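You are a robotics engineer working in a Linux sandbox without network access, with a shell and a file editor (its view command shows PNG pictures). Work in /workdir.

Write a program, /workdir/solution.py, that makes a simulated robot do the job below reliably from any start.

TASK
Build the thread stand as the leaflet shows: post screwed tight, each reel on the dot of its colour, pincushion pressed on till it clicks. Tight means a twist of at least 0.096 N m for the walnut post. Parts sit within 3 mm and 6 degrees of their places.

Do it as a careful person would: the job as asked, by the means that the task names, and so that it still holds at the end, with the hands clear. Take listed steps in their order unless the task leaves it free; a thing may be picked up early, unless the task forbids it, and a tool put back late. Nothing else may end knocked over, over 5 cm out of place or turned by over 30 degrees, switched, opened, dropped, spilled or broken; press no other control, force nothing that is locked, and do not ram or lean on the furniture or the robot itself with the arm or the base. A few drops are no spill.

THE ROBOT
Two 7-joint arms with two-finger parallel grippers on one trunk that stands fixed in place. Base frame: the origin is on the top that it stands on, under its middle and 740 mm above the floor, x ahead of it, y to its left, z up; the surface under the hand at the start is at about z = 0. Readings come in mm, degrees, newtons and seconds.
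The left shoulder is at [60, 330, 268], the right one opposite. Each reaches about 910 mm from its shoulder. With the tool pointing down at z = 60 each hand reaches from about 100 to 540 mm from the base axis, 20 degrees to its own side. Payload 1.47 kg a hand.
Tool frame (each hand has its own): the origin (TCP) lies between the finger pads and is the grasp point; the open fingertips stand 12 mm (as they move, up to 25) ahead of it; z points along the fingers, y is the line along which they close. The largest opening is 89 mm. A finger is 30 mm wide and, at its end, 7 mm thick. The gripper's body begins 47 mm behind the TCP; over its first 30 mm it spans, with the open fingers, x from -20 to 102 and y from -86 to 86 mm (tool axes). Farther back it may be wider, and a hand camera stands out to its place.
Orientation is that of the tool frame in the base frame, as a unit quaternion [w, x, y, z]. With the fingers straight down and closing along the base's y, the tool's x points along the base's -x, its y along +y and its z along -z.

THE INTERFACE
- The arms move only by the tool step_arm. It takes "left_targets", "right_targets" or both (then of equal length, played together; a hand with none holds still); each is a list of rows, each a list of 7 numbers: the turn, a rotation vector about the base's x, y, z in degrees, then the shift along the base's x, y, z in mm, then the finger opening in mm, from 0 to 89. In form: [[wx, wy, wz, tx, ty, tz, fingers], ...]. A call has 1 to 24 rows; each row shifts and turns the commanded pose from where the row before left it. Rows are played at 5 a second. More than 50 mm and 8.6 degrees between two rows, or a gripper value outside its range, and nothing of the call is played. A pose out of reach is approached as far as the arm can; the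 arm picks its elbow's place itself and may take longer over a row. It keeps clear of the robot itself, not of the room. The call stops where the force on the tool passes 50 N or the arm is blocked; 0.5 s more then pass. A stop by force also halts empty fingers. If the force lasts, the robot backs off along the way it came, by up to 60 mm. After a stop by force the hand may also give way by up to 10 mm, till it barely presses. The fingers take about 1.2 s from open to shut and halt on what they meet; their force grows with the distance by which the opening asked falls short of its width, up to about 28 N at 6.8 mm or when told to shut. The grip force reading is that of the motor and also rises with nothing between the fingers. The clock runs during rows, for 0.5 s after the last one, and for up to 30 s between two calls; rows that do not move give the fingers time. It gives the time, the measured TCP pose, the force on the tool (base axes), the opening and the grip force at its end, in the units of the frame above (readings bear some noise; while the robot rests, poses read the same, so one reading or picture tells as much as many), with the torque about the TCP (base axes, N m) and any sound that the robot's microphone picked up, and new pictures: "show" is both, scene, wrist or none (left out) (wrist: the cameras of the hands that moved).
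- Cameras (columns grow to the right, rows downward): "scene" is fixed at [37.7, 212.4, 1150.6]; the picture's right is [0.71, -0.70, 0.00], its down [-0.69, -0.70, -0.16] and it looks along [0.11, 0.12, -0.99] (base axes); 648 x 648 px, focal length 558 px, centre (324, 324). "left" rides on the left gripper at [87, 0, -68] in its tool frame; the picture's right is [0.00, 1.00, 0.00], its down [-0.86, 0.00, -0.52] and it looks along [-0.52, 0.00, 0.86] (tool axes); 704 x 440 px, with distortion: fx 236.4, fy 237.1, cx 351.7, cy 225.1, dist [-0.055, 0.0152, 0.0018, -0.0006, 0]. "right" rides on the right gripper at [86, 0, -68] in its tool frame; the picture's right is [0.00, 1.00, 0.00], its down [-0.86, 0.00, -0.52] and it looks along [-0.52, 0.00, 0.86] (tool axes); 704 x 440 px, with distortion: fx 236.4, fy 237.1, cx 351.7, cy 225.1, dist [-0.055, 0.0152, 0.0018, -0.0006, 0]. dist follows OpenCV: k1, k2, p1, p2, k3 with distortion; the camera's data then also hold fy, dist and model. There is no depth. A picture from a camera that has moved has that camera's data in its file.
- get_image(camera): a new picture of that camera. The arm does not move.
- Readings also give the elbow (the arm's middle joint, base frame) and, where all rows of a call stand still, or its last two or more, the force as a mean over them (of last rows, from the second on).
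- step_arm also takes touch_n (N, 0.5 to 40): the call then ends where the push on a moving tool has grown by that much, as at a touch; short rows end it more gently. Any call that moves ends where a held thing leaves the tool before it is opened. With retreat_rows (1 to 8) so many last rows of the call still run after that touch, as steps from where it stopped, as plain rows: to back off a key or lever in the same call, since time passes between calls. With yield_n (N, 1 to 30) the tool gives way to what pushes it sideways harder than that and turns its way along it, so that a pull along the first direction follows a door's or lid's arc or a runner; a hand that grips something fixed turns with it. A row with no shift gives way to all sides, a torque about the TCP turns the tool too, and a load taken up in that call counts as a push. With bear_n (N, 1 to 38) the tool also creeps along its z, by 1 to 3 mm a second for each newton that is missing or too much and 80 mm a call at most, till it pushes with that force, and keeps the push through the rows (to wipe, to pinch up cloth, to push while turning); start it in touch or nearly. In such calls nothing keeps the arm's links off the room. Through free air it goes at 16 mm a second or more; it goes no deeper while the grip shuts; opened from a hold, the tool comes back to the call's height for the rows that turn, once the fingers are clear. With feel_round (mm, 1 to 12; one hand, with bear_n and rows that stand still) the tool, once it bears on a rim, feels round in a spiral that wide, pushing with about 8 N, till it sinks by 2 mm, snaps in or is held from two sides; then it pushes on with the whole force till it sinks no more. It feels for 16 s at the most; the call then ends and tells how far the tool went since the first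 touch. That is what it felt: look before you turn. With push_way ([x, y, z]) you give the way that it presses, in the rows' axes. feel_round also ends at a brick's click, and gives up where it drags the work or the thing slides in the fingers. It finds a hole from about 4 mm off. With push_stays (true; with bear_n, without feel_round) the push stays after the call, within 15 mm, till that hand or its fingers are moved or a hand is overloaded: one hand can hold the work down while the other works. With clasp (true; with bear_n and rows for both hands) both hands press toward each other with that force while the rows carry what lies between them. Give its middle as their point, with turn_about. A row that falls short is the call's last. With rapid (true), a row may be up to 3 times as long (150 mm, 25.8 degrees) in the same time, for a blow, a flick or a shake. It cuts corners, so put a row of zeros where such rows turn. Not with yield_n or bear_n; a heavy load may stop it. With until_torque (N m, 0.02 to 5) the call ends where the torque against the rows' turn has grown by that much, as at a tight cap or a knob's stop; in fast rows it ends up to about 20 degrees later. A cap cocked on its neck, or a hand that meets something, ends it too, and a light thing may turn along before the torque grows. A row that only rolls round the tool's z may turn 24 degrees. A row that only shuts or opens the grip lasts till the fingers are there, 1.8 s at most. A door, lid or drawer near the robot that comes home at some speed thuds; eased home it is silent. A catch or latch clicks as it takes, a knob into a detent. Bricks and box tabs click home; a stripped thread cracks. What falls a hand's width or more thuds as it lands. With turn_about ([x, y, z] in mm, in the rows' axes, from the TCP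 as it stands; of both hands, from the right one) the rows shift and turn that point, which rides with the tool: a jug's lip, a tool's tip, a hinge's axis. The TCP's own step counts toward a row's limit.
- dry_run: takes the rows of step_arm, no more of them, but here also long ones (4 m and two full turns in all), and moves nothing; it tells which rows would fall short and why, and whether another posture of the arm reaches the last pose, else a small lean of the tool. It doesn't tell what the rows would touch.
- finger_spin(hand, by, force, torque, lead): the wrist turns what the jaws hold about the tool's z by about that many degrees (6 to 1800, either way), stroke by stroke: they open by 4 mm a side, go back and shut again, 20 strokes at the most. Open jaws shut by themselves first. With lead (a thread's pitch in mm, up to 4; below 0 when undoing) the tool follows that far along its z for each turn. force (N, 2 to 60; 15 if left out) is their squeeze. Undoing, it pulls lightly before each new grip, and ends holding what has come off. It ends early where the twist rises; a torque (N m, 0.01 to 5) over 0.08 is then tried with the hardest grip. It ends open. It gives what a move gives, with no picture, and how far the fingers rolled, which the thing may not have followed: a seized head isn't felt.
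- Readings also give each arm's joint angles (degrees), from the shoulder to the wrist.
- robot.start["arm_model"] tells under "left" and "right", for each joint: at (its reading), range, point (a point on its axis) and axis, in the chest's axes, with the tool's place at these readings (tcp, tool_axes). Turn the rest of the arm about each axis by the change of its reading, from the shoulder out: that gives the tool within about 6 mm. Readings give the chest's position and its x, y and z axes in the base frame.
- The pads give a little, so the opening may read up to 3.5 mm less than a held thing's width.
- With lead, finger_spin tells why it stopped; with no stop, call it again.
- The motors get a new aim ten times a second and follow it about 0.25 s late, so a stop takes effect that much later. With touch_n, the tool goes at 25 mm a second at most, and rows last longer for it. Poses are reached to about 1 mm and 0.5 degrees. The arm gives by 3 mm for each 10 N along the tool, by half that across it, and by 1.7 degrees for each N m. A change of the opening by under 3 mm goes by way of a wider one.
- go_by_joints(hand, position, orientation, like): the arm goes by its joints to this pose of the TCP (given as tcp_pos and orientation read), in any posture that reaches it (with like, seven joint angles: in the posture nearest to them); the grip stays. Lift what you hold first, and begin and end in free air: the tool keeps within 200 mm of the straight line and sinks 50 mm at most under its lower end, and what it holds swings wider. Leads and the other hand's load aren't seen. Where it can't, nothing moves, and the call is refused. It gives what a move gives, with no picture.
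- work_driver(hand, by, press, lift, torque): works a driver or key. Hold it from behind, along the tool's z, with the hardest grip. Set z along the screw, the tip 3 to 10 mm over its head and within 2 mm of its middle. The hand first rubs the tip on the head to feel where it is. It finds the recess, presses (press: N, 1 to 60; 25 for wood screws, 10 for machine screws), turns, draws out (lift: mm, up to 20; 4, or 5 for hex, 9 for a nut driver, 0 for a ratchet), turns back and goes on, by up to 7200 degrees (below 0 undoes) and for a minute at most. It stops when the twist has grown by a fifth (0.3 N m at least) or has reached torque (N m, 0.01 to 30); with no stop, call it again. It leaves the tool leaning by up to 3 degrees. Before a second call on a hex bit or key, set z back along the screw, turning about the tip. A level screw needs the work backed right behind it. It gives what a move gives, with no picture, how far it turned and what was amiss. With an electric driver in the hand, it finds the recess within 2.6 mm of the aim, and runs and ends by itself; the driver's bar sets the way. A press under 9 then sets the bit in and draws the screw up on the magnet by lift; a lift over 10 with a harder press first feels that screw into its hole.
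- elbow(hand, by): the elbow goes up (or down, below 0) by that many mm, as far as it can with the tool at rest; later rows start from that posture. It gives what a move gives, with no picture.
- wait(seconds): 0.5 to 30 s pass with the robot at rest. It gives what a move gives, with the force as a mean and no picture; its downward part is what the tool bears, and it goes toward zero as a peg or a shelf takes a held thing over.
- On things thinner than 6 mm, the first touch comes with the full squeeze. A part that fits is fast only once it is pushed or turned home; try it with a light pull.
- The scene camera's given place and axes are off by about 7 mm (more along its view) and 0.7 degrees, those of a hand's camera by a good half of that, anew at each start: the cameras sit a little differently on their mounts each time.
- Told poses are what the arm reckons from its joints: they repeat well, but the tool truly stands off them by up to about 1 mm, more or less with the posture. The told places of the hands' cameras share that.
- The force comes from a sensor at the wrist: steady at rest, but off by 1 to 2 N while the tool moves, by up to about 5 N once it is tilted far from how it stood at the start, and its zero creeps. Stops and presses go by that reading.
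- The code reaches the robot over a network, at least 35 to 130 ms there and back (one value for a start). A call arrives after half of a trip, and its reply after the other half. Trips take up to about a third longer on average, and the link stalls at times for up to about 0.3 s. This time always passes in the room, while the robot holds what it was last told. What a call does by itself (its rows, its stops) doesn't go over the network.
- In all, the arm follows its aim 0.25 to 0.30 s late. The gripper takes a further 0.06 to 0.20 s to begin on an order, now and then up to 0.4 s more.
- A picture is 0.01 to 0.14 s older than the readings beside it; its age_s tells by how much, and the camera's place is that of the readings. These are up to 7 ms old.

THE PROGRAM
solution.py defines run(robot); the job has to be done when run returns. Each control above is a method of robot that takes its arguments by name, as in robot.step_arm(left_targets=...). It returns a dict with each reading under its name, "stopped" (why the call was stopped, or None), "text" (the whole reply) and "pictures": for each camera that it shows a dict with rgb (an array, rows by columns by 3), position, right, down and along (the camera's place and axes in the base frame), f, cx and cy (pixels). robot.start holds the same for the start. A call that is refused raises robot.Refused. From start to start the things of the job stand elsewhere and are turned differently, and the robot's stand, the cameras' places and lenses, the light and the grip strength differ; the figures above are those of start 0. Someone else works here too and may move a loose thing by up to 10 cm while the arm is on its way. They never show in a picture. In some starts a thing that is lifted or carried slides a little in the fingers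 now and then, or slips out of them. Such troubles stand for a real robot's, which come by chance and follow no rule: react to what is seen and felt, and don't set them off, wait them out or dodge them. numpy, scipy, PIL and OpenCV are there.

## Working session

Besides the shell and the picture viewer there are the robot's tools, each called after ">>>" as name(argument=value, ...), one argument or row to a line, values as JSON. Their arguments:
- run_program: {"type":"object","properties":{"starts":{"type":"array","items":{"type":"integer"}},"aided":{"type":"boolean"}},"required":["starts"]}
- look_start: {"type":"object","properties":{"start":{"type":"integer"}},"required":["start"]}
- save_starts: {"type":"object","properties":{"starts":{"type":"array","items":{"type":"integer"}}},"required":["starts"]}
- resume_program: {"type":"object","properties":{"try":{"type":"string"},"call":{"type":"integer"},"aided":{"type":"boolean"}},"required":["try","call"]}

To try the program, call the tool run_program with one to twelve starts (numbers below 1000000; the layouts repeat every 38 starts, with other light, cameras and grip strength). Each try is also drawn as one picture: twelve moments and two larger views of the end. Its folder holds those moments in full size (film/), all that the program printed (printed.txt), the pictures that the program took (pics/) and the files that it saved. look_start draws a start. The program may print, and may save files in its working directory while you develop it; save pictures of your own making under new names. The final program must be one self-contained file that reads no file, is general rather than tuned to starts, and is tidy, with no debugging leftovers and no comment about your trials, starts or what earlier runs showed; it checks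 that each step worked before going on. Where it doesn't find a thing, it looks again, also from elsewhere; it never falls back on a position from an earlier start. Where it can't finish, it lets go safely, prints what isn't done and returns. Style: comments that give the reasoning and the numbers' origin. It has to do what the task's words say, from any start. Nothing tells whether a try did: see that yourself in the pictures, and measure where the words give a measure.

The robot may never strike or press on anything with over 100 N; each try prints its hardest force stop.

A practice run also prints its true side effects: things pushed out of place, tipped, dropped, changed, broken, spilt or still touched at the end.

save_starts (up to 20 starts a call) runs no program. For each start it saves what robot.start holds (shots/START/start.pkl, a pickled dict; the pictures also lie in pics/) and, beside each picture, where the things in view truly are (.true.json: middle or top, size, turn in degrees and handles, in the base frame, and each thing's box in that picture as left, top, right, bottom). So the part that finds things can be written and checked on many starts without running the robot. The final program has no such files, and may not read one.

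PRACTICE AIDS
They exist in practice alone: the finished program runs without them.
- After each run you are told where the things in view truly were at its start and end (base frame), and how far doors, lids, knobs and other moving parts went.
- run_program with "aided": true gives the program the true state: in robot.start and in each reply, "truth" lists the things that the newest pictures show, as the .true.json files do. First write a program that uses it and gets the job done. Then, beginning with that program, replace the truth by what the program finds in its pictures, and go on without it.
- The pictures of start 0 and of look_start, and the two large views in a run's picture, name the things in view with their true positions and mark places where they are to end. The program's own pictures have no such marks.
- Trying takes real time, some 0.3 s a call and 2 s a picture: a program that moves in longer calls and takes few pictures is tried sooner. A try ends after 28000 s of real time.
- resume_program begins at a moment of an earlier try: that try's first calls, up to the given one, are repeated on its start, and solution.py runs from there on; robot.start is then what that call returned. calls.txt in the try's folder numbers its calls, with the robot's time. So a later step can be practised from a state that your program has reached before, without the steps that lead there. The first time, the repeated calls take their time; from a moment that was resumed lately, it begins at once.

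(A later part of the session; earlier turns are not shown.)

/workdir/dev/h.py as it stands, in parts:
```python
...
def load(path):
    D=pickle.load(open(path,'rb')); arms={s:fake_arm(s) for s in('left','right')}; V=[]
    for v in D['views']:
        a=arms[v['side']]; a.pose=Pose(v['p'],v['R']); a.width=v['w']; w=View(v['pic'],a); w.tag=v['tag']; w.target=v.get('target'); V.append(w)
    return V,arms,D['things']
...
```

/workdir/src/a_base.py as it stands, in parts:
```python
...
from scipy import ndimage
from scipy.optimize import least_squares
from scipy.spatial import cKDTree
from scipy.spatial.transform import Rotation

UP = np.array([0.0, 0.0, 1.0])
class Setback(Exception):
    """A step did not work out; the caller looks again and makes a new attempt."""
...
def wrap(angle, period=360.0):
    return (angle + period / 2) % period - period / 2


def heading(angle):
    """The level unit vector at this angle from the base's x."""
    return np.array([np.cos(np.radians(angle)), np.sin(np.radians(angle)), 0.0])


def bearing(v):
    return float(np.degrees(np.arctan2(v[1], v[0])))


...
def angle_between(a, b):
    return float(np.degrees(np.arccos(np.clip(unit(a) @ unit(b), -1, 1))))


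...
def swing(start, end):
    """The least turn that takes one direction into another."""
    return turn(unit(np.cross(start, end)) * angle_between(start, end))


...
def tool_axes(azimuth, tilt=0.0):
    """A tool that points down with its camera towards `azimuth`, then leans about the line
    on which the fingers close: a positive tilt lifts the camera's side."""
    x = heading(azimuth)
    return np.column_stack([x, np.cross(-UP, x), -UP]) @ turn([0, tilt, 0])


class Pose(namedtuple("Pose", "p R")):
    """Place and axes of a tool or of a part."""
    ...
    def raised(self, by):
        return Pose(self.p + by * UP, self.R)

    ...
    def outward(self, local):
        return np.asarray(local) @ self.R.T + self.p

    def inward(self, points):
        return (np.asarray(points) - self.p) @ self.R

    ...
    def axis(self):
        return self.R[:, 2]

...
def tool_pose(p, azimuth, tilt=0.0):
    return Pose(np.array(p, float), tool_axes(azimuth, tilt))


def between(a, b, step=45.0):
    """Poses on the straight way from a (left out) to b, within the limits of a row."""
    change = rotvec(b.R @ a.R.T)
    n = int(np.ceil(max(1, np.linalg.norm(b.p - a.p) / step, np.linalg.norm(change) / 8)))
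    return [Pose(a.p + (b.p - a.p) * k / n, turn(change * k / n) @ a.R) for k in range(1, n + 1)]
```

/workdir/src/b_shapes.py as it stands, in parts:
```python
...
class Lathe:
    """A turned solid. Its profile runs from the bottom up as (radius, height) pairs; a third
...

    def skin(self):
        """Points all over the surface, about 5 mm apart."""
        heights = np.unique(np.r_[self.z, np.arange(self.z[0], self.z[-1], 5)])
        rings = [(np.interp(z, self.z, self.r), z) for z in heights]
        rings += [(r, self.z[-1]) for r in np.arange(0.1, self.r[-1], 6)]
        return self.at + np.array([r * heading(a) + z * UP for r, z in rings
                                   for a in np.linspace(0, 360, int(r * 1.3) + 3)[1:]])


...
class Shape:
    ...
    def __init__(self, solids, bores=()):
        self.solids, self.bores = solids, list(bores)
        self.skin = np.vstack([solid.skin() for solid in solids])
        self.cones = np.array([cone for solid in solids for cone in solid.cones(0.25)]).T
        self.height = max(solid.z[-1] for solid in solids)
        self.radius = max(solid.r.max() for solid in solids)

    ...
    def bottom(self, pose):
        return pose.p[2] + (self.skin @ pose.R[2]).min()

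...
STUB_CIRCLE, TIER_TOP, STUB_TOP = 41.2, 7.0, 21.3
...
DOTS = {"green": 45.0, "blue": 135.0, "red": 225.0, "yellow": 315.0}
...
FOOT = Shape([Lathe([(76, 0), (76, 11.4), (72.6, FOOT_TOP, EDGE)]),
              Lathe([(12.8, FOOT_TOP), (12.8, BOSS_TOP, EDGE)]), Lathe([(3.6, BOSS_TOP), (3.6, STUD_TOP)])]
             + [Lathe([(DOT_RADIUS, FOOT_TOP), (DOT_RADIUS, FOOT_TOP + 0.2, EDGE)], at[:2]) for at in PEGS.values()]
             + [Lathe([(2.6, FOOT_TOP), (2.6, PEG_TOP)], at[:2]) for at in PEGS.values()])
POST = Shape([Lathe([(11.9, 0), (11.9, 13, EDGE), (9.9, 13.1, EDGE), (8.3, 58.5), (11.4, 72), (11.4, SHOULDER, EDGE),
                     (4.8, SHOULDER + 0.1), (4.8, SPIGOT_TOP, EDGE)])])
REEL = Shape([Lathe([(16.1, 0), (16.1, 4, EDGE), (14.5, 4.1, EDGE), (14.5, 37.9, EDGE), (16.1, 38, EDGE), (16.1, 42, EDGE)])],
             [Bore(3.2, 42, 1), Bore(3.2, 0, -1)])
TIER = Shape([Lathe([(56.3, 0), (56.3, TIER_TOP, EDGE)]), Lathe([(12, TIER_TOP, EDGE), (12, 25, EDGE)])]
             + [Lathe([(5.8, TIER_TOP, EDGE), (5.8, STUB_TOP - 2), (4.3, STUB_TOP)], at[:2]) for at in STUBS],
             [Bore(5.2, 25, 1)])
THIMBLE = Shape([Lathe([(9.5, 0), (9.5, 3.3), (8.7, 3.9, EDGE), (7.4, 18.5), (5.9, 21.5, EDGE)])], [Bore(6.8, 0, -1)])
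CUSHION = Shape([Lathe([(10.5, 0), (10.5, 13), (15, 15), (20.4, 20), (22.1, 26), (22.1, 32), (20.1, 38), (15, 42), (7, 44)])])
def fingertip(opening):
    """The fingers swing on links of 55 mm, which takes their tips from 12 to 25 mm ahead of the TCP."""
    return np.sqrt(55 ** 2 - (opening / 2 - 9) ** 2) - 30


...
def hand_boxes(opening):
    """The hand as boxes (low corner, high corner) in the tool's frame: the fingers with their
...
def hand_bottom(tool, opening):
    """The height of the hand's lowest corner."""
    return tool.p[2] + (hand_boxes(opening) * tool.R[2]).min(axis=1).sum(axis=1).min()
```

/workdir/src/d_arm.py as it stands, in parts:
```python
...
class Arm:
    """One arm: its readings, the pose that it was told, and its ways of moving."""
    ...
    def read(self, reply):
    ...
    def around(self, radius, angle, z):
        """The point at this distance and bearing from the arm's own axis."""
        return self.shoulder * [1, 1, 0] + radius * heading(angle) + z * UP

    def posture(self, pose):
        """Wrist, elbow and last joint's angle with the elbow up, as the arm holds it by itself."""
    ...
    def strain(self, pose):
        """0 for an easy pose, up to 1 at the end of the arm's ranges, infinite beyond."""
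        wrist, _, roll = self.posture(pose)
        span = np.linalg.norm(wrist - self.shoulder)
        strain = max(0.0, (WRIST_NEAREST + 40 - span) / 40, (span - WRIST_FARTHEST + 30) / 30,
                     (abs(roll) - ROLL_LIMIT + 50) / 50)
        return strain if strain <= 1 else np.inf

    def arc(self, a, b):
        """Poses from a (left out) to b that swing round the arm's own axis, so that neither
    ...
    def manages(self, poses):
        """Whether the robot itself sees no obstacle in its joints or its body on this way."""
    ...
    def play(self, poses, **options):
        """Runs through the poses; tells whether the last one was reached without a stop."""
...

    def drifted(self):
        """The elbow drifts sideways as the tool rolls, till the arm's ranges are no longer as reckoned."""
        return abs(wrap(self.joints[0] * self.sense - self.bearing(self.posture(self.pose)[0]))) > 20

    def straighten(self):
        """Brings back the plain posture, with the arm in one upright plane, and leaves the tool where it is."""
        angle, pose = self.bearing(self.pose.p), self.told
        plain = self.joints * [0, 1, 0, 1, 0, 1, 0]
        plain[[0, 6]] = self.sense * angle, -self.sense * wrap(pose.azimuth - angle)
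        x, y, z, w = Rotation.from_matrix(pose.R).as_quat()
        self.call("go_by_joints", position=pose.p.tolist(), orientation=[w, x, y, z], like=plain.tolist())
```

```bash
cd /workdir && cat > src/e_bench.py <<'EOF'


# ---------------------------------------------------------------- the bench and the ways over it

# width: between the pads. hold: the stretch of the axis that the pads may take. pinch: the height
# aimed at, which the fingertips pass by `depth`. ledge: what the fingers must stay above.
# lying: the axis' lean when it has fallen over. steady: a lean from which it surely falls upright,
# a third of the angle at which its middle would pass the edge of its base.
Kind = namedtuple("Kind", "shape width hold pinch depth ledge lying steady")
KINDS = {"post": Kind(POST, 23, (60, 75), 73.5, 12, 0, 90, 4),
         "reel": Kind(REEL, 32, (4, 42), 32, 12, 0, 90, 12),
         "tier": Kind(TIER, 24, (8, 25), 18, 8, TIER_TOP, None, 10),
         "thimble": Kind(THIMBLE, 17, (4, 19), 13, 8, 0, 98, 14),
         "pincushion": Kind(CUSHION, 44, (22, 36), 29, 11, 0, 70, 8)}
BOARD_TOP = 8.0
HIGH = 330.0            # the leaflet, the tallest thing on the table, stands 265 mm high
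FINGER_ROOM = 16.0      # how much wider than a part the fingers stand when they come and go
# The camera meets the table at a tilt of -30 degrees, the wrist at 63.
TILTS = (0, -10, 10, -18, 18, -28, 28, 40, 50, 60)
Transfer = namedtuple("Transfer", "cost arm pick put final")


class Part:
    def __init__(self, kind, colour=None):
        self.kind, self.colour = kind, colour
        self.name = f"{colour} {kind}" if colour else kind
        self.form = KINDS[kind]
        self.shape = self.form.shape
        self.pose = None        # None while it is not known where it is
        self.fitted = False

    @property
    def middle(self):
        return self.shape.middle(self.pose)

    @property
    def lean(self):
        return angle_between(self.pose.axis, UP)

    @property
    def opening(self):
        return self.form.width + FINGER_ROOM

    def grasps(self):
        """Tool poses that hold the part, each with a cost. The fingers always close square to its axis."""
        form, pose = self.form, self.pose
        if self.lean < 25:
            frames = [(swing(UP, pose.axis) @ tool_axes(azimuth, tilt), abs(tilt) / 20)
                      for azimuth in range(0, 360, 15) for tilt in TILTS]
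            pinches = [form.pinch, form.pinch + 4]
        else:
            azimuths = range(0, 360, 15) if self.lean > 165 else bearing(pose.axis) + np.array([0, 180])
            frames = [(tool_axes(azimuth, tilt), 0) for azimuth in azimuths for tilt in TILTS]
            pinches = np.mean(form.hold) + np.array([0, 3, -3, 6])
        tip = fingertip(form.width)
        floor = max(self.shape.bottom(pose), 0) + form.ledge + 2.5
        stretch = pose.outward(np.arange(*form.hold)[:, None] * UP)
        for (axes, cost), (rank, pinch) in itertools.product(frames, enumerate(pinches)):
            tool = Pose(pose.outward(pinch * UP) + (form.depth - tip) * axes[:, 2], axes)
            tool = tool.raised(max(0, floor - tool.p[2] - tip * axes[2, 2] + 15 * abs(axes[2, 0])))
            x, _, z = tool.inward(stretch).T
            covered = np.sum((np.abs(x) < 14) & (z < tip - 1) & (z > tip - 32))
            if covered >= 4 and hand_bottom(tool, form.width) > floor - form.ledge - 1:
                yield cost + 0.3 * rank + 4 / covered, tool


def box_gap(boxes, points):
    """The least distance between any of the boxes and any of the points."""
    lowest, highest = boxes[:, 0].min(axis=0), boxes[:, 1].max(axis=0)
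    points = points[((points > lowest - 40) & (points < highest + 40)).all(axis=1), None]
    outside = np.maximum(boxes[:, 0] - points, points - boxes[:, 1]).clip(0)
    return float(np.sqrt((outside ** 2).sum(axis=2).min(initial=40 ** 2)))


class Bench:
    """What is known to stand on the table, and how the arms can move among it."""

    def __init__(self, robot):
        self.robot = robot
        self.arms = [Arm(robot, side) for side in ("left", "right")]
        self.foot = None
        self.parts = ([Part("post")] + [Part("reel", colour) for colour in DOTS]
                      + [Part("tier"), Part("thimble"), Part("thimble"), Part("pincushion")])
        self.boards = self.clutter = self.bare = np.zeros((0, 3))
        # The arms' columns and the camera's mast at the origin, as the robot's own guard takes them.
        pillars = [Lathe([(64, 0), (64, HIGH)], arm.shoulder[:2]) for arm in self.arms] + [Lathe([(52, 0), (52, 130)])]
        self.pillars = np.vstack([pillar.skin(14) for pillar in pillars])

    def loose(self):
        held = [arm.load for arm in self.arms]
        return [part for part in self.parts if not part.fitted and part not in held]

    def things(self, without=None):
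        """Points on everything that stands on the table."""
        skip = [without] + [arm.load for arm in self.arms]
        clouds = [part.pose.outward(part.shape.skin) for part in self.parts if part.pose and part not in skip]
        return np.vstack(clouds + [self.boards] + ([self.foot.outward(FOOT.skin)] if self.foot else []))

    def hindrance(self, arm, tool, opening, things, wanted=12.0):
        """A cost for a pose: 0 when the arm is at ease and `wanted` mm clear of everything, infinite
        when it would touch something. Clutter is only roughly known, so it never rules a pose out."""
        cost = arm.strain(tool)
        if cost == np.inf or hand_bottom(tool, opening) < 1:
            return np.inf
        boxes = hand_boxes(opening)
        wrist, elbow, _ = arm.posture(tool)
        links = wrist + np.linspace(0, 0.6, 4)[:, None] * (elbow - wrist)

        def gap(points):
            if wrist[2] > points[:, 2].max(initial=0) + 90:
                return box_gap(boxes, tool.inward(points))
            # The wrist and the forearm are about 45 mm in radius.
            return min(box_gap(boxes, tool.inward(points)), cdist(links, points).min(initial=99) - 45)

        near, own = gap(things), box_gap(boxes, tool.inward(self.pillars))
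        if min(near, own, wrist[2] - 55) < 1.5:
            return np.inf
        return (cost + 3 * max(0, 1 - near / wanted) ** 2 + 3 * max(0, 1 - own / 30)
                + 6 * max(0, 1 - gap(self.clutter) / 40))

    def route(self, arm, start, goal, load=None, grasp=None):
        """Up, round and down again, at the lowest height at which hand and load pass over everything."""
        things = np.vstack([self.things(load), self.clutter])
        boxes = hand_boxes(round(arm.opening))
        if load:
            skin = grasp.outward(load.shape.skin)
            boxes = np.vstack([boxes, [[skin.min(axis=0), skin.max(axis=0)]]])
        lowest = max(start.p[2], goal.p[2])
        for height in [None, *np.arange(lowest, max(lowest, HIGH + 60) + 1, 25)]:
            up, over = (start, goal) if height is None else (pose.raised(height - pose.p[2]) for pose in (start, goal))
            across = arm.arc(up, over)
            wanted = min(25, *(box_gap(boxes, pose.inward(things)) - 2 for pose in (start, goal)))
            if all(box_gap(boxes, pose.inward(things)) > max(wanted, 5) for pose in [up] + across):
                break
        return ((between(start, up) if up.p[2] > start.p[2] + 1 else []) + across
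                + (between(over, goal) if over.p[2] > goal.p[2] + 1 else []))

    def travel(self, arm, goal):
        """Goes to the pose if the robot finds the way free, and tells whether it did."""
        way = self.route(arm, arm.told, goal, arm.load, arm.grasp)
        if not arm.manages(way):
            return False
        if not arm.play(way):
            raise Setback(f"the {arm.side} arm stopped on its way: {arm.stopped or 'it fell short'}")
        return True

    def rise(self, arm):
        """Takes the hand up to where it can swing freely, and the arm into its plain posture."""
        radius, angle = np.clip(arm.radius(arm.told.p), 330, 480), arm.bearing(arm.told.p)
        ready = tool_pose(arm.around(radius, angle, HIGH), angle + np.clip(wrap(arm.told.azimuth - angle), -140, 140))
        for lift in (HIGH - arm.told.p[2], 120, 60, 0):
            way = between(arm.told, arm.told.raised(max(lift, 0)))
            way += arm.arc(way[-1], ready)
            if arm.manages(way):
                break
        arm.play(way)
        if arm.drifted(8):
            arm.straighten()

    def park(self, arm):
        """Swings the arm out to its own side, with the hump of its shoulder away from the middle."""
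        angle = 125 if arm.side == "left" else -90
        goal = tool_pose(arm.around(400, angle, HIGH), angle)
        if np.linalg.norm(arm.pose.p - goal.p) > 20:
            self.rise(arm)
            arm.play(arm.arc(arm.told, goal))
            if arm.drifted(8):
                arm.straighten()

    def use(self, arm):
        for other in self.arms:
            if other is not arm:
                self.park(other)
        if arm.drifted(25):
            self.rise(arm)
EOF
python - <<'EOF'
s=open('/workdir/src/b_shapes.py').read()
s=s.replace('''    def skin(self):
        """Points all over the surface, about 5 mm apart."""
        heights = np.unique(np.r_[self.z, np.arange(self.z[0], self.z[-1], 5)])
        rings = [(np.interp(z, self.z, self.r), z) for z in heights]
        rings += [(r, self.z[-1]) for r in np.arange(0.1, self.r[-1], 6)]
        return self.at + np.array([r * heading(a) + z * UP for r, z in rings
                                   for a in np.linspace(0, 360, int(r * 1.3) + 3)[1:]])
''','''    def skin(self, spacing):
        """Points all over its sides and its top."""
        heights = np.unique(np.r_[self.z, np.arange(self.z[0], self.z[-1], 1.5 * spacing)])
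        rings = [(np.interp(z, self.z, self.r), z) for z in heights]
        rings += [(r, self.z[-1]) for r in np.arange(0.1, self.r[-1], 2 * spacing)]
        return self.at + np.array([r * heading(a) + z * UP for r, z in rings
                                   for a in np.linspace(0, 360, int(2 * np.pi * r / spacing) + 5)[1:]])
''').replace("solid.skin() for","solid.skin(6) for")
open('/workdir/src/b_shapes.py','w').write(s)
s=open('/workdir/src/a_base.py').read()
s=s.replace('from scipy.optimize import least_squares\n','').replace('from scipy.spatial.transform','from scipy.spatial.distance import cdist\nfrom scipy.spatial.transform')
open('/workdir/src/a_base.py','w').write(s)
s=open('/workdir/src/d_arm.py').read()
s=s.replace("def drifted(self):","def drifted(self, by):").replace("self.posture(self.pose)[0]))) > 20","self.posture(self.pose)[0]))) > by")
open('/workdir/src/d_arm.py','w').write(s)
EOF
cat > dev/collect.py <<'EOF'
import pickle
def run(robot):
    B=Bench(robot); log=[]; T={}; out=open('log.txt','w')
    def note(r):
        for t in r.get('truth',[]):
            if 'size' in t: T[(t['name'],tuple(np.round(np.array(t['centre'])/8)))]=t
    note(robot.start)
    def snap(a,tag):
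        r=robot.get_image(camera=a.side); note(r)
        log.append(dict(tag=tag,side=a.side,pic=r['pictures'][a.side],p=a.pose.p,R=a.pose.R,w=a.width,truth=r.get('truth')))
    def go(a,q):
        try: ok=B.travel(a,q)
        except Setback as e: ok=False; print(e,file=out)
        print(a.side,ok,a.reply['t'],q.p.round(),round(q.azimuth),round(q.tilt),a.joints.round(),file=out); return ok
    for a in B.arms: B.rise(a); print('rise',a.reply['t'],a.joints.round(),file=out)
    for a in B.arms[::-1]:
        B.use(a); s=1 if a.side=='left' else -1
        for k,th in enumerate((-75,-45,-15,15,45,75,105)[::s*-1]):
            r,tilt=((380,0),(480,40))[k%2]
            if go(a,tool_pose(a.around(r,s*th,HIGH),s*th,tilt)): snap(a,'survey')
    foot=np.array([t for t in T.values() if 'foot' in t['name']][0]['centre'])*[1,1,0]
    for a in B.arms:
        B.use(a); th=a.bearing(foot); r=np.clip(a.radius(foot),240,600); B.rise(a)
        go(a,tool_pose(a.around(min(r,480),th,HIGH),th))
        for z,rel in((260,-110),(165,-55),(260,0),(165,55),(260,110)):
            if go(a,tool_pose(a.around(r,th,z),th+rel)): snap(a,'cal')
    B.park(a); out.close()
    pickle.dump(dict(views=log,things=list(T.values())),open('data.pkl','wb'))
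EOF
cat > build.sh <<'EOF'
#!/bin/bash
cd /workdir; cat src/*.py "$@" > solution.py; python -m py_compile solution.py && wc -l solution.py; rm -rf __pycache__
EOF
chmod +x build.sh; ./build.sh dev/collect.py; cd dev; python -c "
from h import *
for k,v in KINDS.items(): print(k,len(v.shape.skin))
print(len(FOOT.skin))
import time
p=Part('thimble'); p.pose=Pose(np.array([300.,0,0]),np.eye(3)); t=time.time(); g=list(p.grasps()); print(len(g),time.time()-t)
for c,q in g[:20]: print(round(c,2),q.p,round(q.tilt),hand_bottom(q,17))
"
```

```text
781 solution.py
post 240
reel 214
tier 404
thimble 87
pincushion 274
1161
480 0.04737710952758789
0.33 [300.   0.  30.] 0 5.0
0.8 [300.   0.  34.] 0 9.0
0.81 [302.95   0.    29.74] -10 2.51681531089838
1.24 [302.95   0.    33.74] -10 6.51681531089838
0.81 [297.05   0.    29.74] 10 2.51681531089838
1.24 [297.05   0.    33.74] 10 6.51681531089838
1.26 [305.25   0.    30.91] -18 2.5
1.64 [305.25   0.    33.17] -18 4.756292954014558
1.26 [294.75   0.    30.91] 18 2.5
1.64 [294.75   0.    33.17] 18 4.756292954014558
1.8 [307.98   0.    31.61] -28 2.5
2.14 [307.98   0.    32.01] -28 2.894345815340227
1.8 [292.02   0.    31.61] 28 2.5
2.14 [292.02   0.    32.01] 28 2.894345815340227
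2.44 [289.07   0.    31.29] 40 2.5
2.74 [289.07   0.    31.29] 40 2.5
2.9 [286.98   0.    30.06] 50 2.5
3.2 [286.98   0.    30.06] 50 2.5
3.31 [285.28   0.    27.99] 60 2.5
3.61 [285.28   0.    27.99] 60 2.5
```

>>> run_program(
  starts=[2,4,11,12,14,15,18,22,25,32,36,3],
  aided=true,
)

```text
start 2: the program ran to its end; ended at 126 s after 112 calls; force stops 0; side effects: none; picture: runs/008_start2/film.png
truly, at the start (base frame, mm): iron stand foot middle [500.0, -55.0, 33.0], turned 0.0 degrees; cotton reel middle [272.0, -27.0, 21.0], turned -91.0 degrees; cotton reel middle [130.0, -24.0, 15.0], turned -7.0 degrees; cotton reel middle [218.0, 11.0, 21.0], turned -2.0 degrees; cotton reel middle [495.0, -219.0, 21.0], turned 176.0 degrees; round tier middle [670.0, -69.0, 21.0], turned 0.0 degrees; steel thimble middle [4.0, -200.0, 11.0], turned 169.0 degrees; steel thimble middle [63.0, -201.0, 11.0], turned 58.0 degrees; walnut post middle [875.0, -99.0, 64.0], turned 0.0 degrees; pincushion middle [776.0, -16.0, 30.0], turned -88.0 degrees; thread stand leaflet middle [586.0, 305.0, 133.0], turned 3.0 degrees; spool board middle [220.0, -95.0, 4.0], turned 0.0 degrees; tier board middle [755.0, -69.0, 10.0], turned 0.0 degrees
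truly, at the end (base frame, mm): iron stand foot middle [500.0, -55.0, 33.0], turned 0.0 degrees; cotton reel middle [272.0, -27.0, 21.0], turned -91.0 degrees; cotton reel middle [130.0, -24.0, 15.0], turned -7.0 degrees; cotton reel middle [218.0, 11.0, 21.0], turned -2.0 degrees; cotton reel middle [495.0, -219.0, 21.0], turned 176.0 degrees; round tier middle [670.0, -69.0, 21.0], turned 0.0 degrees; steel thimble middle [4.0, -200.0, 11.0], turned 169.0 degrees; steel thimble middle [63.0, -201.0, 11.0], turned 58.0 degrees; walnut post middle [875.0, -99.0, 64.0], turned 0.0 degrees; pincushion middle [776.0, -16.0, 30.0], turned -88.0 degrees

start 4: the program ran to its end; ended at 128 s after 115 calls; force stops 0; side effects: none; picture: runs/008_start4/film.png
truly, at the start (base frame, mm): iron stand foot middle [500.0, -55.0, 33.0], turned 0.0 degrees; cotton reel middle [383.0, 35.0, 21.0], turned 69.0 degrees; cotton reel middle [351.0, -26.0, 21.0], turned 89.0 degrees; cotton reel middle [169.0, -270.0, 21.0], turned -149.0 degrees; cotton reel middle [369.0, -95.0, 29.0], turned 0.0 degrees; round tier middle [670.0, -69.0, 21.0], turned 0.0 degrees; steel thimble middle [94.0, -190.0, 11.0], turned 72.0 degrees; steel thimble middle [161.0, 85.0, 11.0], turned 70.0 degrees; walnut post middle [875.0, -99.0, 64.0], turned 0.0 degrees; pincushion middle [784.0, -203.0, 22.0], turned 118.0 degrees; thread stand leaflet middle [553.0, 309.0, 133.0], turned 1.0 degrees; tier board middle [755.0, -69.0, 10.0], turned 0.0 degrees; spool board middle [220.0, -95.0, 4.0], turned 0.0 degrees
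truly, at the end (base frame, mm): iron stand foot middle [500.0, -55.0, 33.0], turned 0.0 degrees; cotton reel middle [383.0, 35.0, 21.0], turned 69.0 degrees; cotton reel middle [351.0, -26.0, 21.0], turned 89.0 degrees; cotton reel middle [169.0, -270.0, 21.0], turned -149.0 degrees; cotton reel middle [369.0, -95.0, 29.0], turned 0.0 degrees; round tier middle [670.0, -69.0, 21.0], turned 0.0 degrees; steel thimble middle [94.0, -190.0, 11.0], turned 72.0 degrees; steel thimble middle [161.0, 85.0, 11.0], turned 70.0 degrees; walnut post middle [875.0, -99.0, 64.0], turned 0.0 degrees; pincushion middle [784.0, -203.0, 22.0], turned 118.0 degrees

start 11: the program ran to its end; ended at 122 s after 111 calls; force stops 0; side effects: none; picture: runs/008_start11/film.png
truly, at the start (base frame, mm): iron stand foot middle [208.0, 158.0, 33.0], turned -89.0 degrees; cotton reel middle [388.0, 548.0, 21.0], turned 121.0 degrees; cotton reel middle [125.0, 709.0, 21.0], turned -7.0 degrees; cotton reel middle [308.0, 474.0, 21.0], turned -154.0 degrees; cotton reel middle [333.0, 391.0, 21.0], turned 167.0 degrees; round tier middle [181.0, -20.0, 21.0], turned -90.0 degrees; steel thimble middle [203.0, 610.0, 9.0], turned -64.0 degrees; steel thimble middle [2.0, 558.0, 11.0], turned -55.0 degrees; walnut post middle [151.0, -225.0, 64.0], turned -90.0 degrees; pincushion middle [261.0, -138.0, 22.0], turned -171.0 degrees; thread stand leaflet middle [564.0, 137.0, 133.0], turned -92.0 degrees; gingham napkin middle [509.0, -247.0, 20.0], its own corners [[414.0, -195.0, 1.0], [452.0, -293.0, 1.0], [515.0, -372.0, 1.0], [627.0, -192.0, 2.0]], 23% lying open; tier board middle [181.0, -105.0, 10.0], turned -90.0 degrees; spool board middle [155.0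, 430.0, 4.0], turned -90.0 degrees
truly, at the end (base frame, mm): iron stand foot middle [208.0, 158.0, 33.0], turned -89.0 degrees; cotton reel middle [388.0, 548.0, 21.0], turned 121.0 degrees; cotton reel middle [125.0, 709.0, 21.0], turned -7.0 degrees; cotton reel middle [308.0, 474.0, 21.0], turned -154.0 degrees; cotton reel middle [333.0, 391.0, 21.0], turned 167.0 degrees; round tier middle [181.0, -20.0, 21.0], turned -90.0 degrees; steel thimble middle [203.0, 610.0, 9.0], turned -64.0 degrees; walnut post middle [151.0, -225.0, 64.0], turned -90.0 degrees; pincushion middle [261.0, -138.0, 22.0], turned -171.0 degrees

start 12: the program ran to its end; ended at 116 s after 111 calls; force stops 0; side effects: none; picture: runs/008_start12/film.png
truly, at the start (base frame, mm): iron stand foot middle [245.0, 200.0, 33.0], turned -90.0 degrees; cotton reel middle [275.0, 360.0, 21.0], turned 87.0 degrees; cotton reel middle [180.0, 748.0, 21.0], turned -90.0 degrees; cotton reel middle [385.0, 495.0, 21.0], turned -36.0 degrees; cotton reel middle [309.0, 481.0, 21.0], turned -36.0 degrees; round tier middle [231.0, 30.0, 21.0], turned -90.0 degrees; steel thimble middle [57.0, 643.0, 11.0], turned -171.0 degrees; steel thimble middle [150.0, 584.0, 9.0], turned 97.0 degrees; pincushion middle [226.0, -295.0, 22.0], turned -51.0 degrees; thread stand leaflet middle [608.0, 223.0, 133.0], turned -91.0 degrees; gingham napkin middle [559.0, -197.0, 20.0], its own corners [[464.0, -145.0, 1.0], [502.0, -244.0, 1.0], [565.0, -322.0, 1.0], [677.0, -142.0, 2.0]], 23% lying open; tier board middle [231.0, -55.0, 10.0], turned -90.0 degrees; spool board middle [205.0, 480.0, 4.0], turned -90.0 degrees
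truly, at the end (base frame, mm): iron stand foot middle [245.0, 200.0, 33.0], turned -90.0 degrees; cotton reel middle [275.0, 360.0, 21.0], turned 87.0 degrees; cotton reel middle [180.0, 748.0, 21.0], turned -90.0 degrees; cotton reel middle [385.0, 495.0, 21.0], turned -36.0 degrees; cotton reel middle [309.0, 481.0, 21.0], turned -36.0 degrees; round tier middle [231.0, 30.0, 21.0], turned -90.0 degrees; steel thimble middle [57.0, 643.0, 11.0], turned -171.0 degrees; steel thimble middle [150.0, 584.0, 9.0], turned 97.0 degrees; walnut post middle [201.0, -175.0, 64.0], turned -90.0 degrees; pincushion middle [226.0, -295.0, 22.0], turned -51.0 degrees

start 14: the program ran to its end; ended at 121 s after 108 calls; force stops 0; side effects: none; picture: runs/008_start14/film.png
truly, at the start (base frame, mm): iron stand foot middle [255.0, -198.0, 33.0], turned -91.0 degrees; cotton reel middle [339.0, -64.0, 21.0], turned -38.0 degrees; cotton reel middle [49.0, 189.0, 21.0], turned 56.0 degrees; cotton reel middle [216.0, 178.0, 29.0], turned 118.0 degrees; cotton reel middle [348.0, 187.0, 21.0], turned 112.0 degrees; round tier middle [231.0, -370.0, 21.0], turned -90.0 degrees; steel thimble middle [107.0, 187.0, 11.0], turned -93.0 degrees; steel thimble middle [158.0, 184.0, 11.0], turned 38.0 degrees; walnut post middle [201.0, -575.0, 64.0], turned -90.0 degrees; spool board middle [205.0, 80.0, 4.0], turned -90.0 degrees; thread stand leaflet middle [605.0, -252.0, 133.0], turned -90.0 degrees; tier board middle [231.0, -455.0, 10.0], turned -90.0 degrees
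truly, at the end (base frame, mm): iron stand foot middle [255.0, -198.0, 33.0], turned -91.0 degrees; cotton reel middle [339.0, -64.0, 21.0], turned -38.0 degrees; cotton reel middle [49.0, 189.0, 21.0], turned 56.0 degrees; cotton reel middle [216.0, 178.0, 29.0], turned 118.0 degrees; cotton reel middle [348.0, 187.0, 21.0], turned 112.0 degrees; round tier middle [231.0, -370.0, 21.0], turned -90.0 degrees; steel thimble middle [107.0, 187.0, 11.0], turned -93.0 degrees; steel thimble middle [158.0, 184.0, 11.0], turned 38.0 degrees; walnut post middle [201.0, -575.0, 64.0], turned -90.0 degrees; pincushion middle [89.0, -636.0, 22.0], turned -100.0 degrees

start 15: the program ran to its end; ended at 128 s after 114 calls; force stops 0; side effects: none; picture: runs/008_start15/film.png
truly, at the start (base frame, mm): iron stand foot middle [546.0, -103.0, 33.0], turned -1.0 degrees; cotton reel middle [150.0, 12.0, 21.0], turned -108.0 degrees; cotton reel middle [319.0, 34.0, 21.0], turned -2.0 degrees; cotton reel middle [290.0, -345.0, 21.0], turned 153.0 degrees; cotton reel middle [286.0, -76.0, 21.0], turned 121.0 degrees; round tier middle [720.0, -119.0, 21.0], turned 0.0 degrees; steel thimble middle [187.0, -50.0, 11.0], turned -37.0 degrees; steel thimble middle [420.0, 0.0, 11.0], turned 62.0 degrees; walnut post middle [925.0, -149.0, 64.0], turned 0.0 degrees; pincushion middle [675.0, -23.0, 22.0], turned 175.0 degrees; tier board middle [805.0, -119.0, 10.0], turned 0.0 degrees; thread stand leaflet middle [551.0, 262.0, 133.0], turned 0.0 degrees; spool board middle [270.0, -145.0, 4.0], turned 0.0 degrees
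truly, at the end (base frame, mm): iron stand foot middle [546.0, -103.0, 33.0], turned -1.0 degrees; cotton reel middle [150.0, 12.0, 21.0], turned -108.0 degrees; cotton reel middle [319.0, 34.0, 21.0], turned -2.0 degrees; cotton reel middle [290.0, -345.0, 21.0], turned 153.0 degrees; cotton reel middle [286.0, -76.0, 21.0], turned 121.0 degrees; round tier middle [720.0, -119.0, 21.0], turned 0.0 degrees; steel thimble middle [187.0, -50.0, 11.0], turned -37.0 degrees; steel thimble middle [420.0, 0.0, 11.0], turned 62.0 degrees; walnut post middle [925.0, -149.0, 64.0], turned 0.0 degrees; pincushion middle [675.0, -23.0, 22.0], turned 175.0 degrees

start 18: the program ran to its end; ended at 119 s after 111 calls; force stops 0; side effects: none; picture: runs/008_start18/film.png
truly, at the start (base frame, mm): iron stand foot middle [245.0, 200.0, 33.0], turned -90.0 degrees; cotton reel middle [395.0, 445.0, 21.0], turned -120.0 degrees; cotton reel middle [352.0, 337.0, 21.0], turned 7.0 degrees; cotton reel middle [131.0, 227.0, 21.0], turned 125.0 degrees; round tier middle [301.0, -195.0, 20.0], turned 1.0 degrees; steel thimble middle [274.0, 405.0, 11.0], turned 66.0 degrees; steel thimble middle [275.0, 562.0, 11.0], turned 158.0 degrees; walnut post middle [201.0, -175.0, 64.0], turned -90.0 degrees; pincushion middle [282.0, -85.0, 30.0], turned -21.0 degrees; spool board middle [205.0, 480.0, 4.0], turned -90.0 degrees; thread stand leaflet middle [605.0, 240.0, 133.0], turned -86.0 degrees; tier board middle [231.0, -55.0, 10.0], turned -90.0 degrees
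truly, at the end (base frame, mm): iron stand foot middle [245.0, 200.0, 33.0], turned -90.0 degrees; cotton reel middle [395.0, 445.0, 21.0], turned -120.0 degrees; cotton reel middle [352.0, 337.0, 21.0], turned 7.0 degrees; cotton reel middle [131.0, 227.0, 21.0], turned 125.0 degrees; round tier middle [301.0, -195.0, 20.0], turned 1.0 degrees; steel thimble middle [274.0, 405.0, 11.0], turned 66.0 degrees; walnut post middle [201.0, -175.0, 64.0], turned -90.0 degrees; pincushion middle [282.0, -85.0, 30.0], turned -21.0 degrees

start 22: the program ran to its end; ended at 121 s after 113 calls; force stops 0; side effects: none; picture: runs/008_start22/film.png
truly, at the start (base frame, mm): iron stand foot middle [489.0, -43.0, 33.0], turned 0.0 degrees; cotton reel middle [304.0, -95.0, 29.0], turned 0.0 degrees; cotton reel middle [269.0, 62.0, 21.0], turned 114.0 degrees; cotton reel middle [146.0, -28.0, 21.0], turned -7.0 degrees; cotton reel middle [351.0, 33.0, 21.0], turned 154.0 degrees; round tier middle [670.0, -69.0, 21.0], turned 0.0 degrees; steel thimble middle [340.0, -31.0, 11.0], turned -95.0 degrees; steel thimble middle [242.0, 5.0, 11.0], turned 18.0 degrees; walnut post middle [875.0, -99.0, 64.0], turned 0.0 degrees; pincushion middle [619.0, 36.0, 22.0], turned -179.0 degrees; thread stand leaflet middle [373.0, 308.0, 133.0], turned -2.0 degrees; spool board middle [220.0, -95.0, 4.0], turned 0.0 degrees
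truly, at the end (base frame, mm): iron stand foot middle [489.0, -43.0, 33.0], turned 0.0 degrees; cotton reel middle [304.0, -95.0, 29.0], turned 0.0 degrees; cotton reel middle [269.0, 62.0, 21.0], turned 114.0 degrees; cotton reel middle [146.0, -28.0, 21.0], turned -7.0 degrees; cotton reel middle [351.0, 33.0, 21.0], turned 154.0 degrees; round tier middle [670.0, -69.0, 21.0], turned 0.0 degrees; steel thimble middle [340.0, -31.0, 11.0], turned -95.0 degrees; steel thimble middle [242.0, 5.0, 11.0], turned 18.0 degrees; walnut post middle [875.0, -99.0, 64.0], turned 0.0 degrees; pincushion middle [619.0, 36.0, 22.0], turned -179.0 degrees

start 25: the program ran to its end; ended at 114 s after 101 calls; force stops 0; side effects: none; picture: runs/008_start25/film.png
truly, at the start (base frame, mm): iron stand foot middle [195.0, -250.0, 33.0], turned -90.0 degrees; cotton reel middle [230.0, 179.0, 21.0], turned 143.0 degrees; cotton reel middle [37.0, 205.0, 21.0], turned 153.0 degrees; cotton reel middle [300.0, -127.0, 21.0], turned 168.0 degrees; cotton reel middle [248.0, -40.0, 21.0], turned 80.0 degrees; round tier middle [181.0, -420.0, 21.0], turned -90.0 degrees; steel thimble middle [148.0, 120.0, 19.0], turned 71.0 degrees; steel thimble middle [137.0, 247.0, 11.0], turned -113.0 degrees; walnut post middle [151.0, -625.0, 64.0], turned -90.0 degrees; pincushion middle [42.0, -726.0, 22.0], turned -55.0 degrees; gingham napkin middle [509.0, -647.0, 20.0], its own corners [[414.0, -595.0, 1.0], [452.0, -693.0, 1.0], [515.0, -772.0, 1.0], [627.0, -592.0, 2.0]], 23% lying open; thread stand leaflet middle [554.0, -224.0, 133.0], turned -90.0 degrees; tier board middle [181.0, -505.0, 10.0], turned -90.0 degrees; spool board middle [155.0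, 30.0, 4.0], turned -90.0 degrees; lunch napkin middle [800.0, -510.0, 12.0], its own corners [[724.0, -433.0, 11.0], [723.0, -440.0, 12.0], [729.0, -438.0, 13.0], [730.0, -437.0, 14.0]], 26% lying open
truly, at the end (base frame, mm): iron stand foot middle [195.0, -250.0, 33.0], turned -90.0 degrees; cotton reel middle [230.0, 179.0, 21.0], turned 143.0 degrees; cotton reel middle [37.0, 205.0, 21.0], turned 153.0 degrees; cotton reel middle [300.0, -127.0, 21.0], turned 168.0 degrees; cotton reel middle [248.0, -40.0, 21.0], turned 80.0 degrees; round tier middle [181.0, -420.0, 21.0], turned -90.0 degrees; steel thimble middle [148.0, 120.0, 19.0], turned 71.0 degrees; steel thimble middle [137.0, 247.0, 11.0], turned -113.0 degrees; walnut post middle [151.0, -625.0, 64.0], turned -90.0 degrees; pincushion middle [42.0, -726.0, 22.0], turned -55.0 degrees; tier board middle [181.0, -505.0, 10.0], turned -90.0 degrees

start 32: the program ran to its end; ended at 120 s after 110 calls; force stops 0; side effects: none; picture: runs/008_start32/film.png
truly, at the start (base frame, mm): iron stand foot middle [194.0, 156.0, 33.0], turned -92.0 degrees; cotton reel middle [303.0, 393.0, 21.0], turned 111.0 degrees; cotton reel middle [40.0, 687.0, 21.0], turned -21.0 degrees; cotton reel middle [47.0, 515.0, 21.0], turned 168.0 degrees; cotton reel middle [223.0, 410.0, 21.0], turned 83.0 degrees; round tier middle [181.0, -20.0, 21.0], turned -90.0 degrees; steel thimble middle [255.0, 355.0, 11.0], turned 18.0 degrees; steel thimble middle [103.0, 527.0, 9.0], turned 89.0 degrees; walnut post middle [151.0, -225.0, 64.0], turned -90.0 degrees; pincushion middle [275.0, -157.0, 22.0], turned 56.0 degrees; thread stand leaflet middle [559.0, 144.0, 133.0],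 turned -89.0 degrees; tier board middle [181.0, -105.0, 10.0], turned -90.0 degrees; gingham napkin middle [509.0, -247.0, 20.0], its own corners [[414.0, -195.0, 1.0], [452.0, -293.0, 1.0], [515.0, -372.0, 1.0], [627.0, -192.0, 2.0]], 23% lying open
truly, at the end (base frame, mm): iron stand foot middle [194.0, 156.0, 33.0], turned -92.0 degrees; cotton reel middle [303.0, 393.0, 21.0], turned 111.0 degrees; cotton reel middle [40.0, 687.0, 21.0], turned -21.0 degrees; cotton reel middle [47.0, 515.0, 21.0], turned 168.0 degrees; cotton reel middle [223.0, 410.0, 21.0], turned 83.0 degrees; round tier middle [181.0, -20.0, 21.0], turned -90.0 degrees; steel thimble middle [255.0, 355.0, 11.0], turned 18.0 degrees; steel thimble middle [103.0, 527.0, 9.0], turned 89.0 degrees; walnut post middle [151.0, -225.0, 64.0], turned -90.0 degrees; pincushion middle [275.0, -157.0, 22.0], turned 56.0 degrees

start 36: the program ran to its end; ended at 136 s after 111 calls; force stops 0; side effects: none; picture: runs/008_start36/film.png
truly, at the start (base frame, mm): iron stand foot middle [542.0, -72.0, 33.0], turned -1.0 degrees; cotton reel middle [303.0, -67.0, 21.0], turned -140.0 degrees; cotton reel middle [562.0, -258.0, 21.0], turned 16.0 degrees; cotton reel middle [149.0, -154.0, 29.0], turned -166.0 degrees; cotton reel middle [223.0, 48.0, 21.0], turned 165.0 degrees; round tier middle [720.0, -119.0, 21.0], turned 0.0 degrees; steel thimble middle [273.0, -334.0, 11.0], turned 173.0 degrees; steel thimble middle [176.0, -36.0, 11.0], turned -164.0 degrees; walnut post middle [925.0, -149.0, 64.0], turned 0.0 degrees; pincushion middle [887.0, -90.0, 30.0], turned -115.0 degrees; thread stand leaflet middle [550.0, 257.0, 133.0], turned -4.0 degrees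; tier board middle [805.0, -119.0, 10.0], turned 0.0 degrees; spool board middle [270.0, -145.0, 4.0], turned 0.0 degrees
truly, at the end (base frame, mm): iron stand foot middle [542.0, -72.0, 33.0], turned -1.0 degrees; cotton reel middle [303.0, -67.0, 21.0], turned -140.0 degrees; cotton reel middle [562.0, -258.0, 21.0], turned 16.0 degrees; cotton reel middle [149.0, -154.0, 29.0], turned -166.0 degrees; cotton reel middle [223.0, 48.0, 21.0], turned 165.0 degrees; round tier middle [720.0, -119.0, 21.0], turned 0.0 degrees; steel thimble middle [273.0, -334.0, 11.0], turned 173.0 degrees; steel thimble middle [176.0, -36.0, 11.0], turned -164.0 degrees; walnut post middle [925.0, -149.0, 64.0], turned 0.0 degrees; pincushion middle [887.0, -90.0, 30.0], turned -115.0 degrees

start 3: the program ran to its end; ended at 108 s after 111 calls; force stops 0; side effects: none; picture: runs/008_start3/film.png
truly, at the start (base frame, mm): iron stand foot middle [245.0, 200.0, 33.0], turned -90.0 degrees; cotton reel middle [396.0, 564.0, 21.0], turned -29.0 degrees; cotton reel middle [-6.0, 599.0, 21.0], turned 119.0 degrees; cotton reel middle [88.0, 621.0, 21.0], turned 5.0 degrees; cotton reel middle [315.0, 396.0, 21.0], turned -98.0 degrees; round tier middle [231.0, 30.0, 21.0], turned -90.0 degrees; steel thimble middle [146.0, 716.0, 11.0], turned 121.0 degrees; steel thimble middle [188.0, 544.0, 19.0], turned 134.0 degrees; walnut post middle [201.0, -175.0, 64.0], turned -90.0 degrees; pincushion middle [21.0, -168.0, 22.0], turned -116.0 degrees; thread stand leaflet middle [617.0, 284.0, 133.0], turned -89.0 degrees; gingham napkin middle [559.0, -197.0, 20.0], its own corners [[465.0, -145.0, 1.0], [502.0, -243.0, 1.0], [565.0, -322.0,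 1.0], [677.0, -142.0, 2.0]], 23% lying open; tier board middle [231.0, -55.0, 10.0], turned -90.0 degrees; spool board middle [205.0, 480.0, 4.0], turned -90.0 degrees
truly, at the end (base frame, mm): iron stand foot middle [245.0, 200.0, 33.0], turned -90.0 degrees; cotton reel middle [396.0, 564.0, 21.0], turned -29.0 degrees; cotton reel middle [88.0, 621.0, 21.0], turned 5.0 degrees; cotton reel middle [315.0, 396.0, 21.0], turned -98.0 degrees; round tier middle [231.0, 30.0, 21.0], turned -90.0 degrees; steel thimble middle [146.0, 716.0, 11.0], turned 121.0 degrees; steel thimble middle [188.0, 544.0, 19.0], turned 134.0 degrees; walnut post middle [201.0, -175.0, 64.0], turned -90.0 degrees; pincushion middle [21.0, -168.0, 22.0], turned -116.0 degrees
```

```bash
cd /workdir && grep -c False runs/008_*/log.txt; cat runs/008_start25/log.txt; grep -h False runs/008_*/log.txt | head -20; du -sh runs; df -h /workdir | tail -1; ls runs/008_start2
```

```text
runs/008_start11/log.txt:0
runs/008_start12/log.txt:0
runs/008_start14/log.txt:1
runs/008_start15/log.txt:0
runs/008_start18/log.txt:0
runs/008_start2/log.txt:0
runs/008_start22/log.txt:0
runs/008_start25/log.txt:5
runs/008_start3/log.txt:0
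runs/008_start32/log.txt:0
runs/008_start36/log.txt:0
runs/008_start4/log.txt:0
rise 1.3 [  45.    0.    6.  100.    0.   80. -129.]
rise 4.9 [-26. -17.   3. 117.   1.  79. 139.]
right True 24.3 [158.  37. 330.] 75 0 [ 40. -23.  29. 119.  11.  81. -10.]
right True 26.7 [400.   9. 330.] 45 40 [ 28. -26.  16. 142.  17.  24. -12.]
right True 29.2 [ 427. -232.  330.] 15 0 [  8. -20.   6. 120.   2.  80.  -2.]
right True 31.6 [ 524. -454.  330.] -15 40 [ -9. -25.  -6. 142.  -6.  23.   4.]
right True 33.9 [ 329. -599.  330.] -45 0 [-23. -20. -18. 120.  -6.  80.   6.]
right True 36.2 [ 184. -794.  330.] -75 40 [-46. -28. -28. 141. -28.  27.  21.]
right True 38.6 [ -38. -697.  330.] 255 0 [-56. -26. -39. 119. -16.  82.  15.]
left True 46.9 [-38. 697. 330.] 105 0 [-103.  -19.   -2.  119.   -1.   80.    1.]
left True 49.4 [184. 794. 330.] 75 40 [-86. -26.  11. 142.  10.  24.  -7.]
left True 51.8 [329. 599. 330.] 45 0 [-71. -21.  22. 120.   8.  80.  -7.]
left True 55.1 [524. 454. 330.] 15 40 [-49. -29.  32. 140.  33.  28. -24.]
left True 57.4 [427. 232. 330.] -15 0 [-40. -29.  43. 119.  19.  83. -18.]
left True 59.8 [400.  -9. 330.] -45 40 [-12. -40.  49. 138.  56.  39. -40.]
left True 62.4 [158. -37. 330.] -75 0 [ -1. -42.  53. 117.  32.  91. -30.]
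left True 69.7 [ 169. -138.  330.] -77 0 [ 73.   0.   4. 100.   0.  80.   0.]
left False 69.7 [ 195. -250.  260.] 173 0 [ 73.   0.   4. 100.   0.  80.   0.]
left False 69.7 [ 195. -250.  165.] 228 0 [ 73.   0.   4. 100.   0.  80.   0.]
left False 69.7 [ 195. -250.  260.] -77 0 [ 73.   0.   4. 100.   0.  80.   0.]
left False 69.7 [ 195. -250.  165.] -22 0 [ 73.   0.   4. 100.   0.  80.   0.]
left False 69.7 [ 195. -250.  260.] 33 0 [ 73.   0.   4. 100.   0.  80.   0.]
right True 88.4 [ 267. -208.  330.] 31 0 [-22. -59.  29. 136.  25.  98. -33.]
right True 92.0 [ 267. -208.  260.] -79 0 [-50. -83.  41. 145.  44. 109.  54.]
right True 94.4 [ 267. -208.  165.] -24 0 [-33. -78.  53. 160.  51.  90.   7.]
right True 96.8 [ 267. -208.  260.] 31 0 [-25. -65.  35. 148.  32.  92. -38.]
right True 99.2 [ 267. -208.  165.] 86 0 [ -8. -55.  37. 163.  32.  70. -83.]
right True 101.5 [ 267. -208.  260.] 141 0 [   4.  -53.   19.  150.   16.   81. -127.]
left False 62.4 [ 255. -198.  260.] 180 0 [ 70.  -0.  -0. 100.   0.  80.  -0.]
left False 69.7 [ 195. -250.  260.] 173 0 [ 73.   0.   4. 100.   0.  80.   0.]
left False 69.7 [ 195. -250.  165.] 228 0 [ 73.   0.   4. 100.   0.  80.   0.]
left False 69.7 [ 195. -250.  260.] -77 0 [ 73.   0.   4. 100.   0.  80.   0.]
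left False 69.7 [ 195. -250.  165.] -22 0 [ 73.   0.   4. 100.   0.  80.   0.]
left False 69.7 [ 195. -250.  260.] 33 0 [ 73.   0.   4. 100.   0.  80.   0.]
744M	runs
/dev/vda        252G  2.4G   79G   3% /
calls.txt
data.pkl
film
film.png
log.txt
pics
printed.txt
solution.py
```

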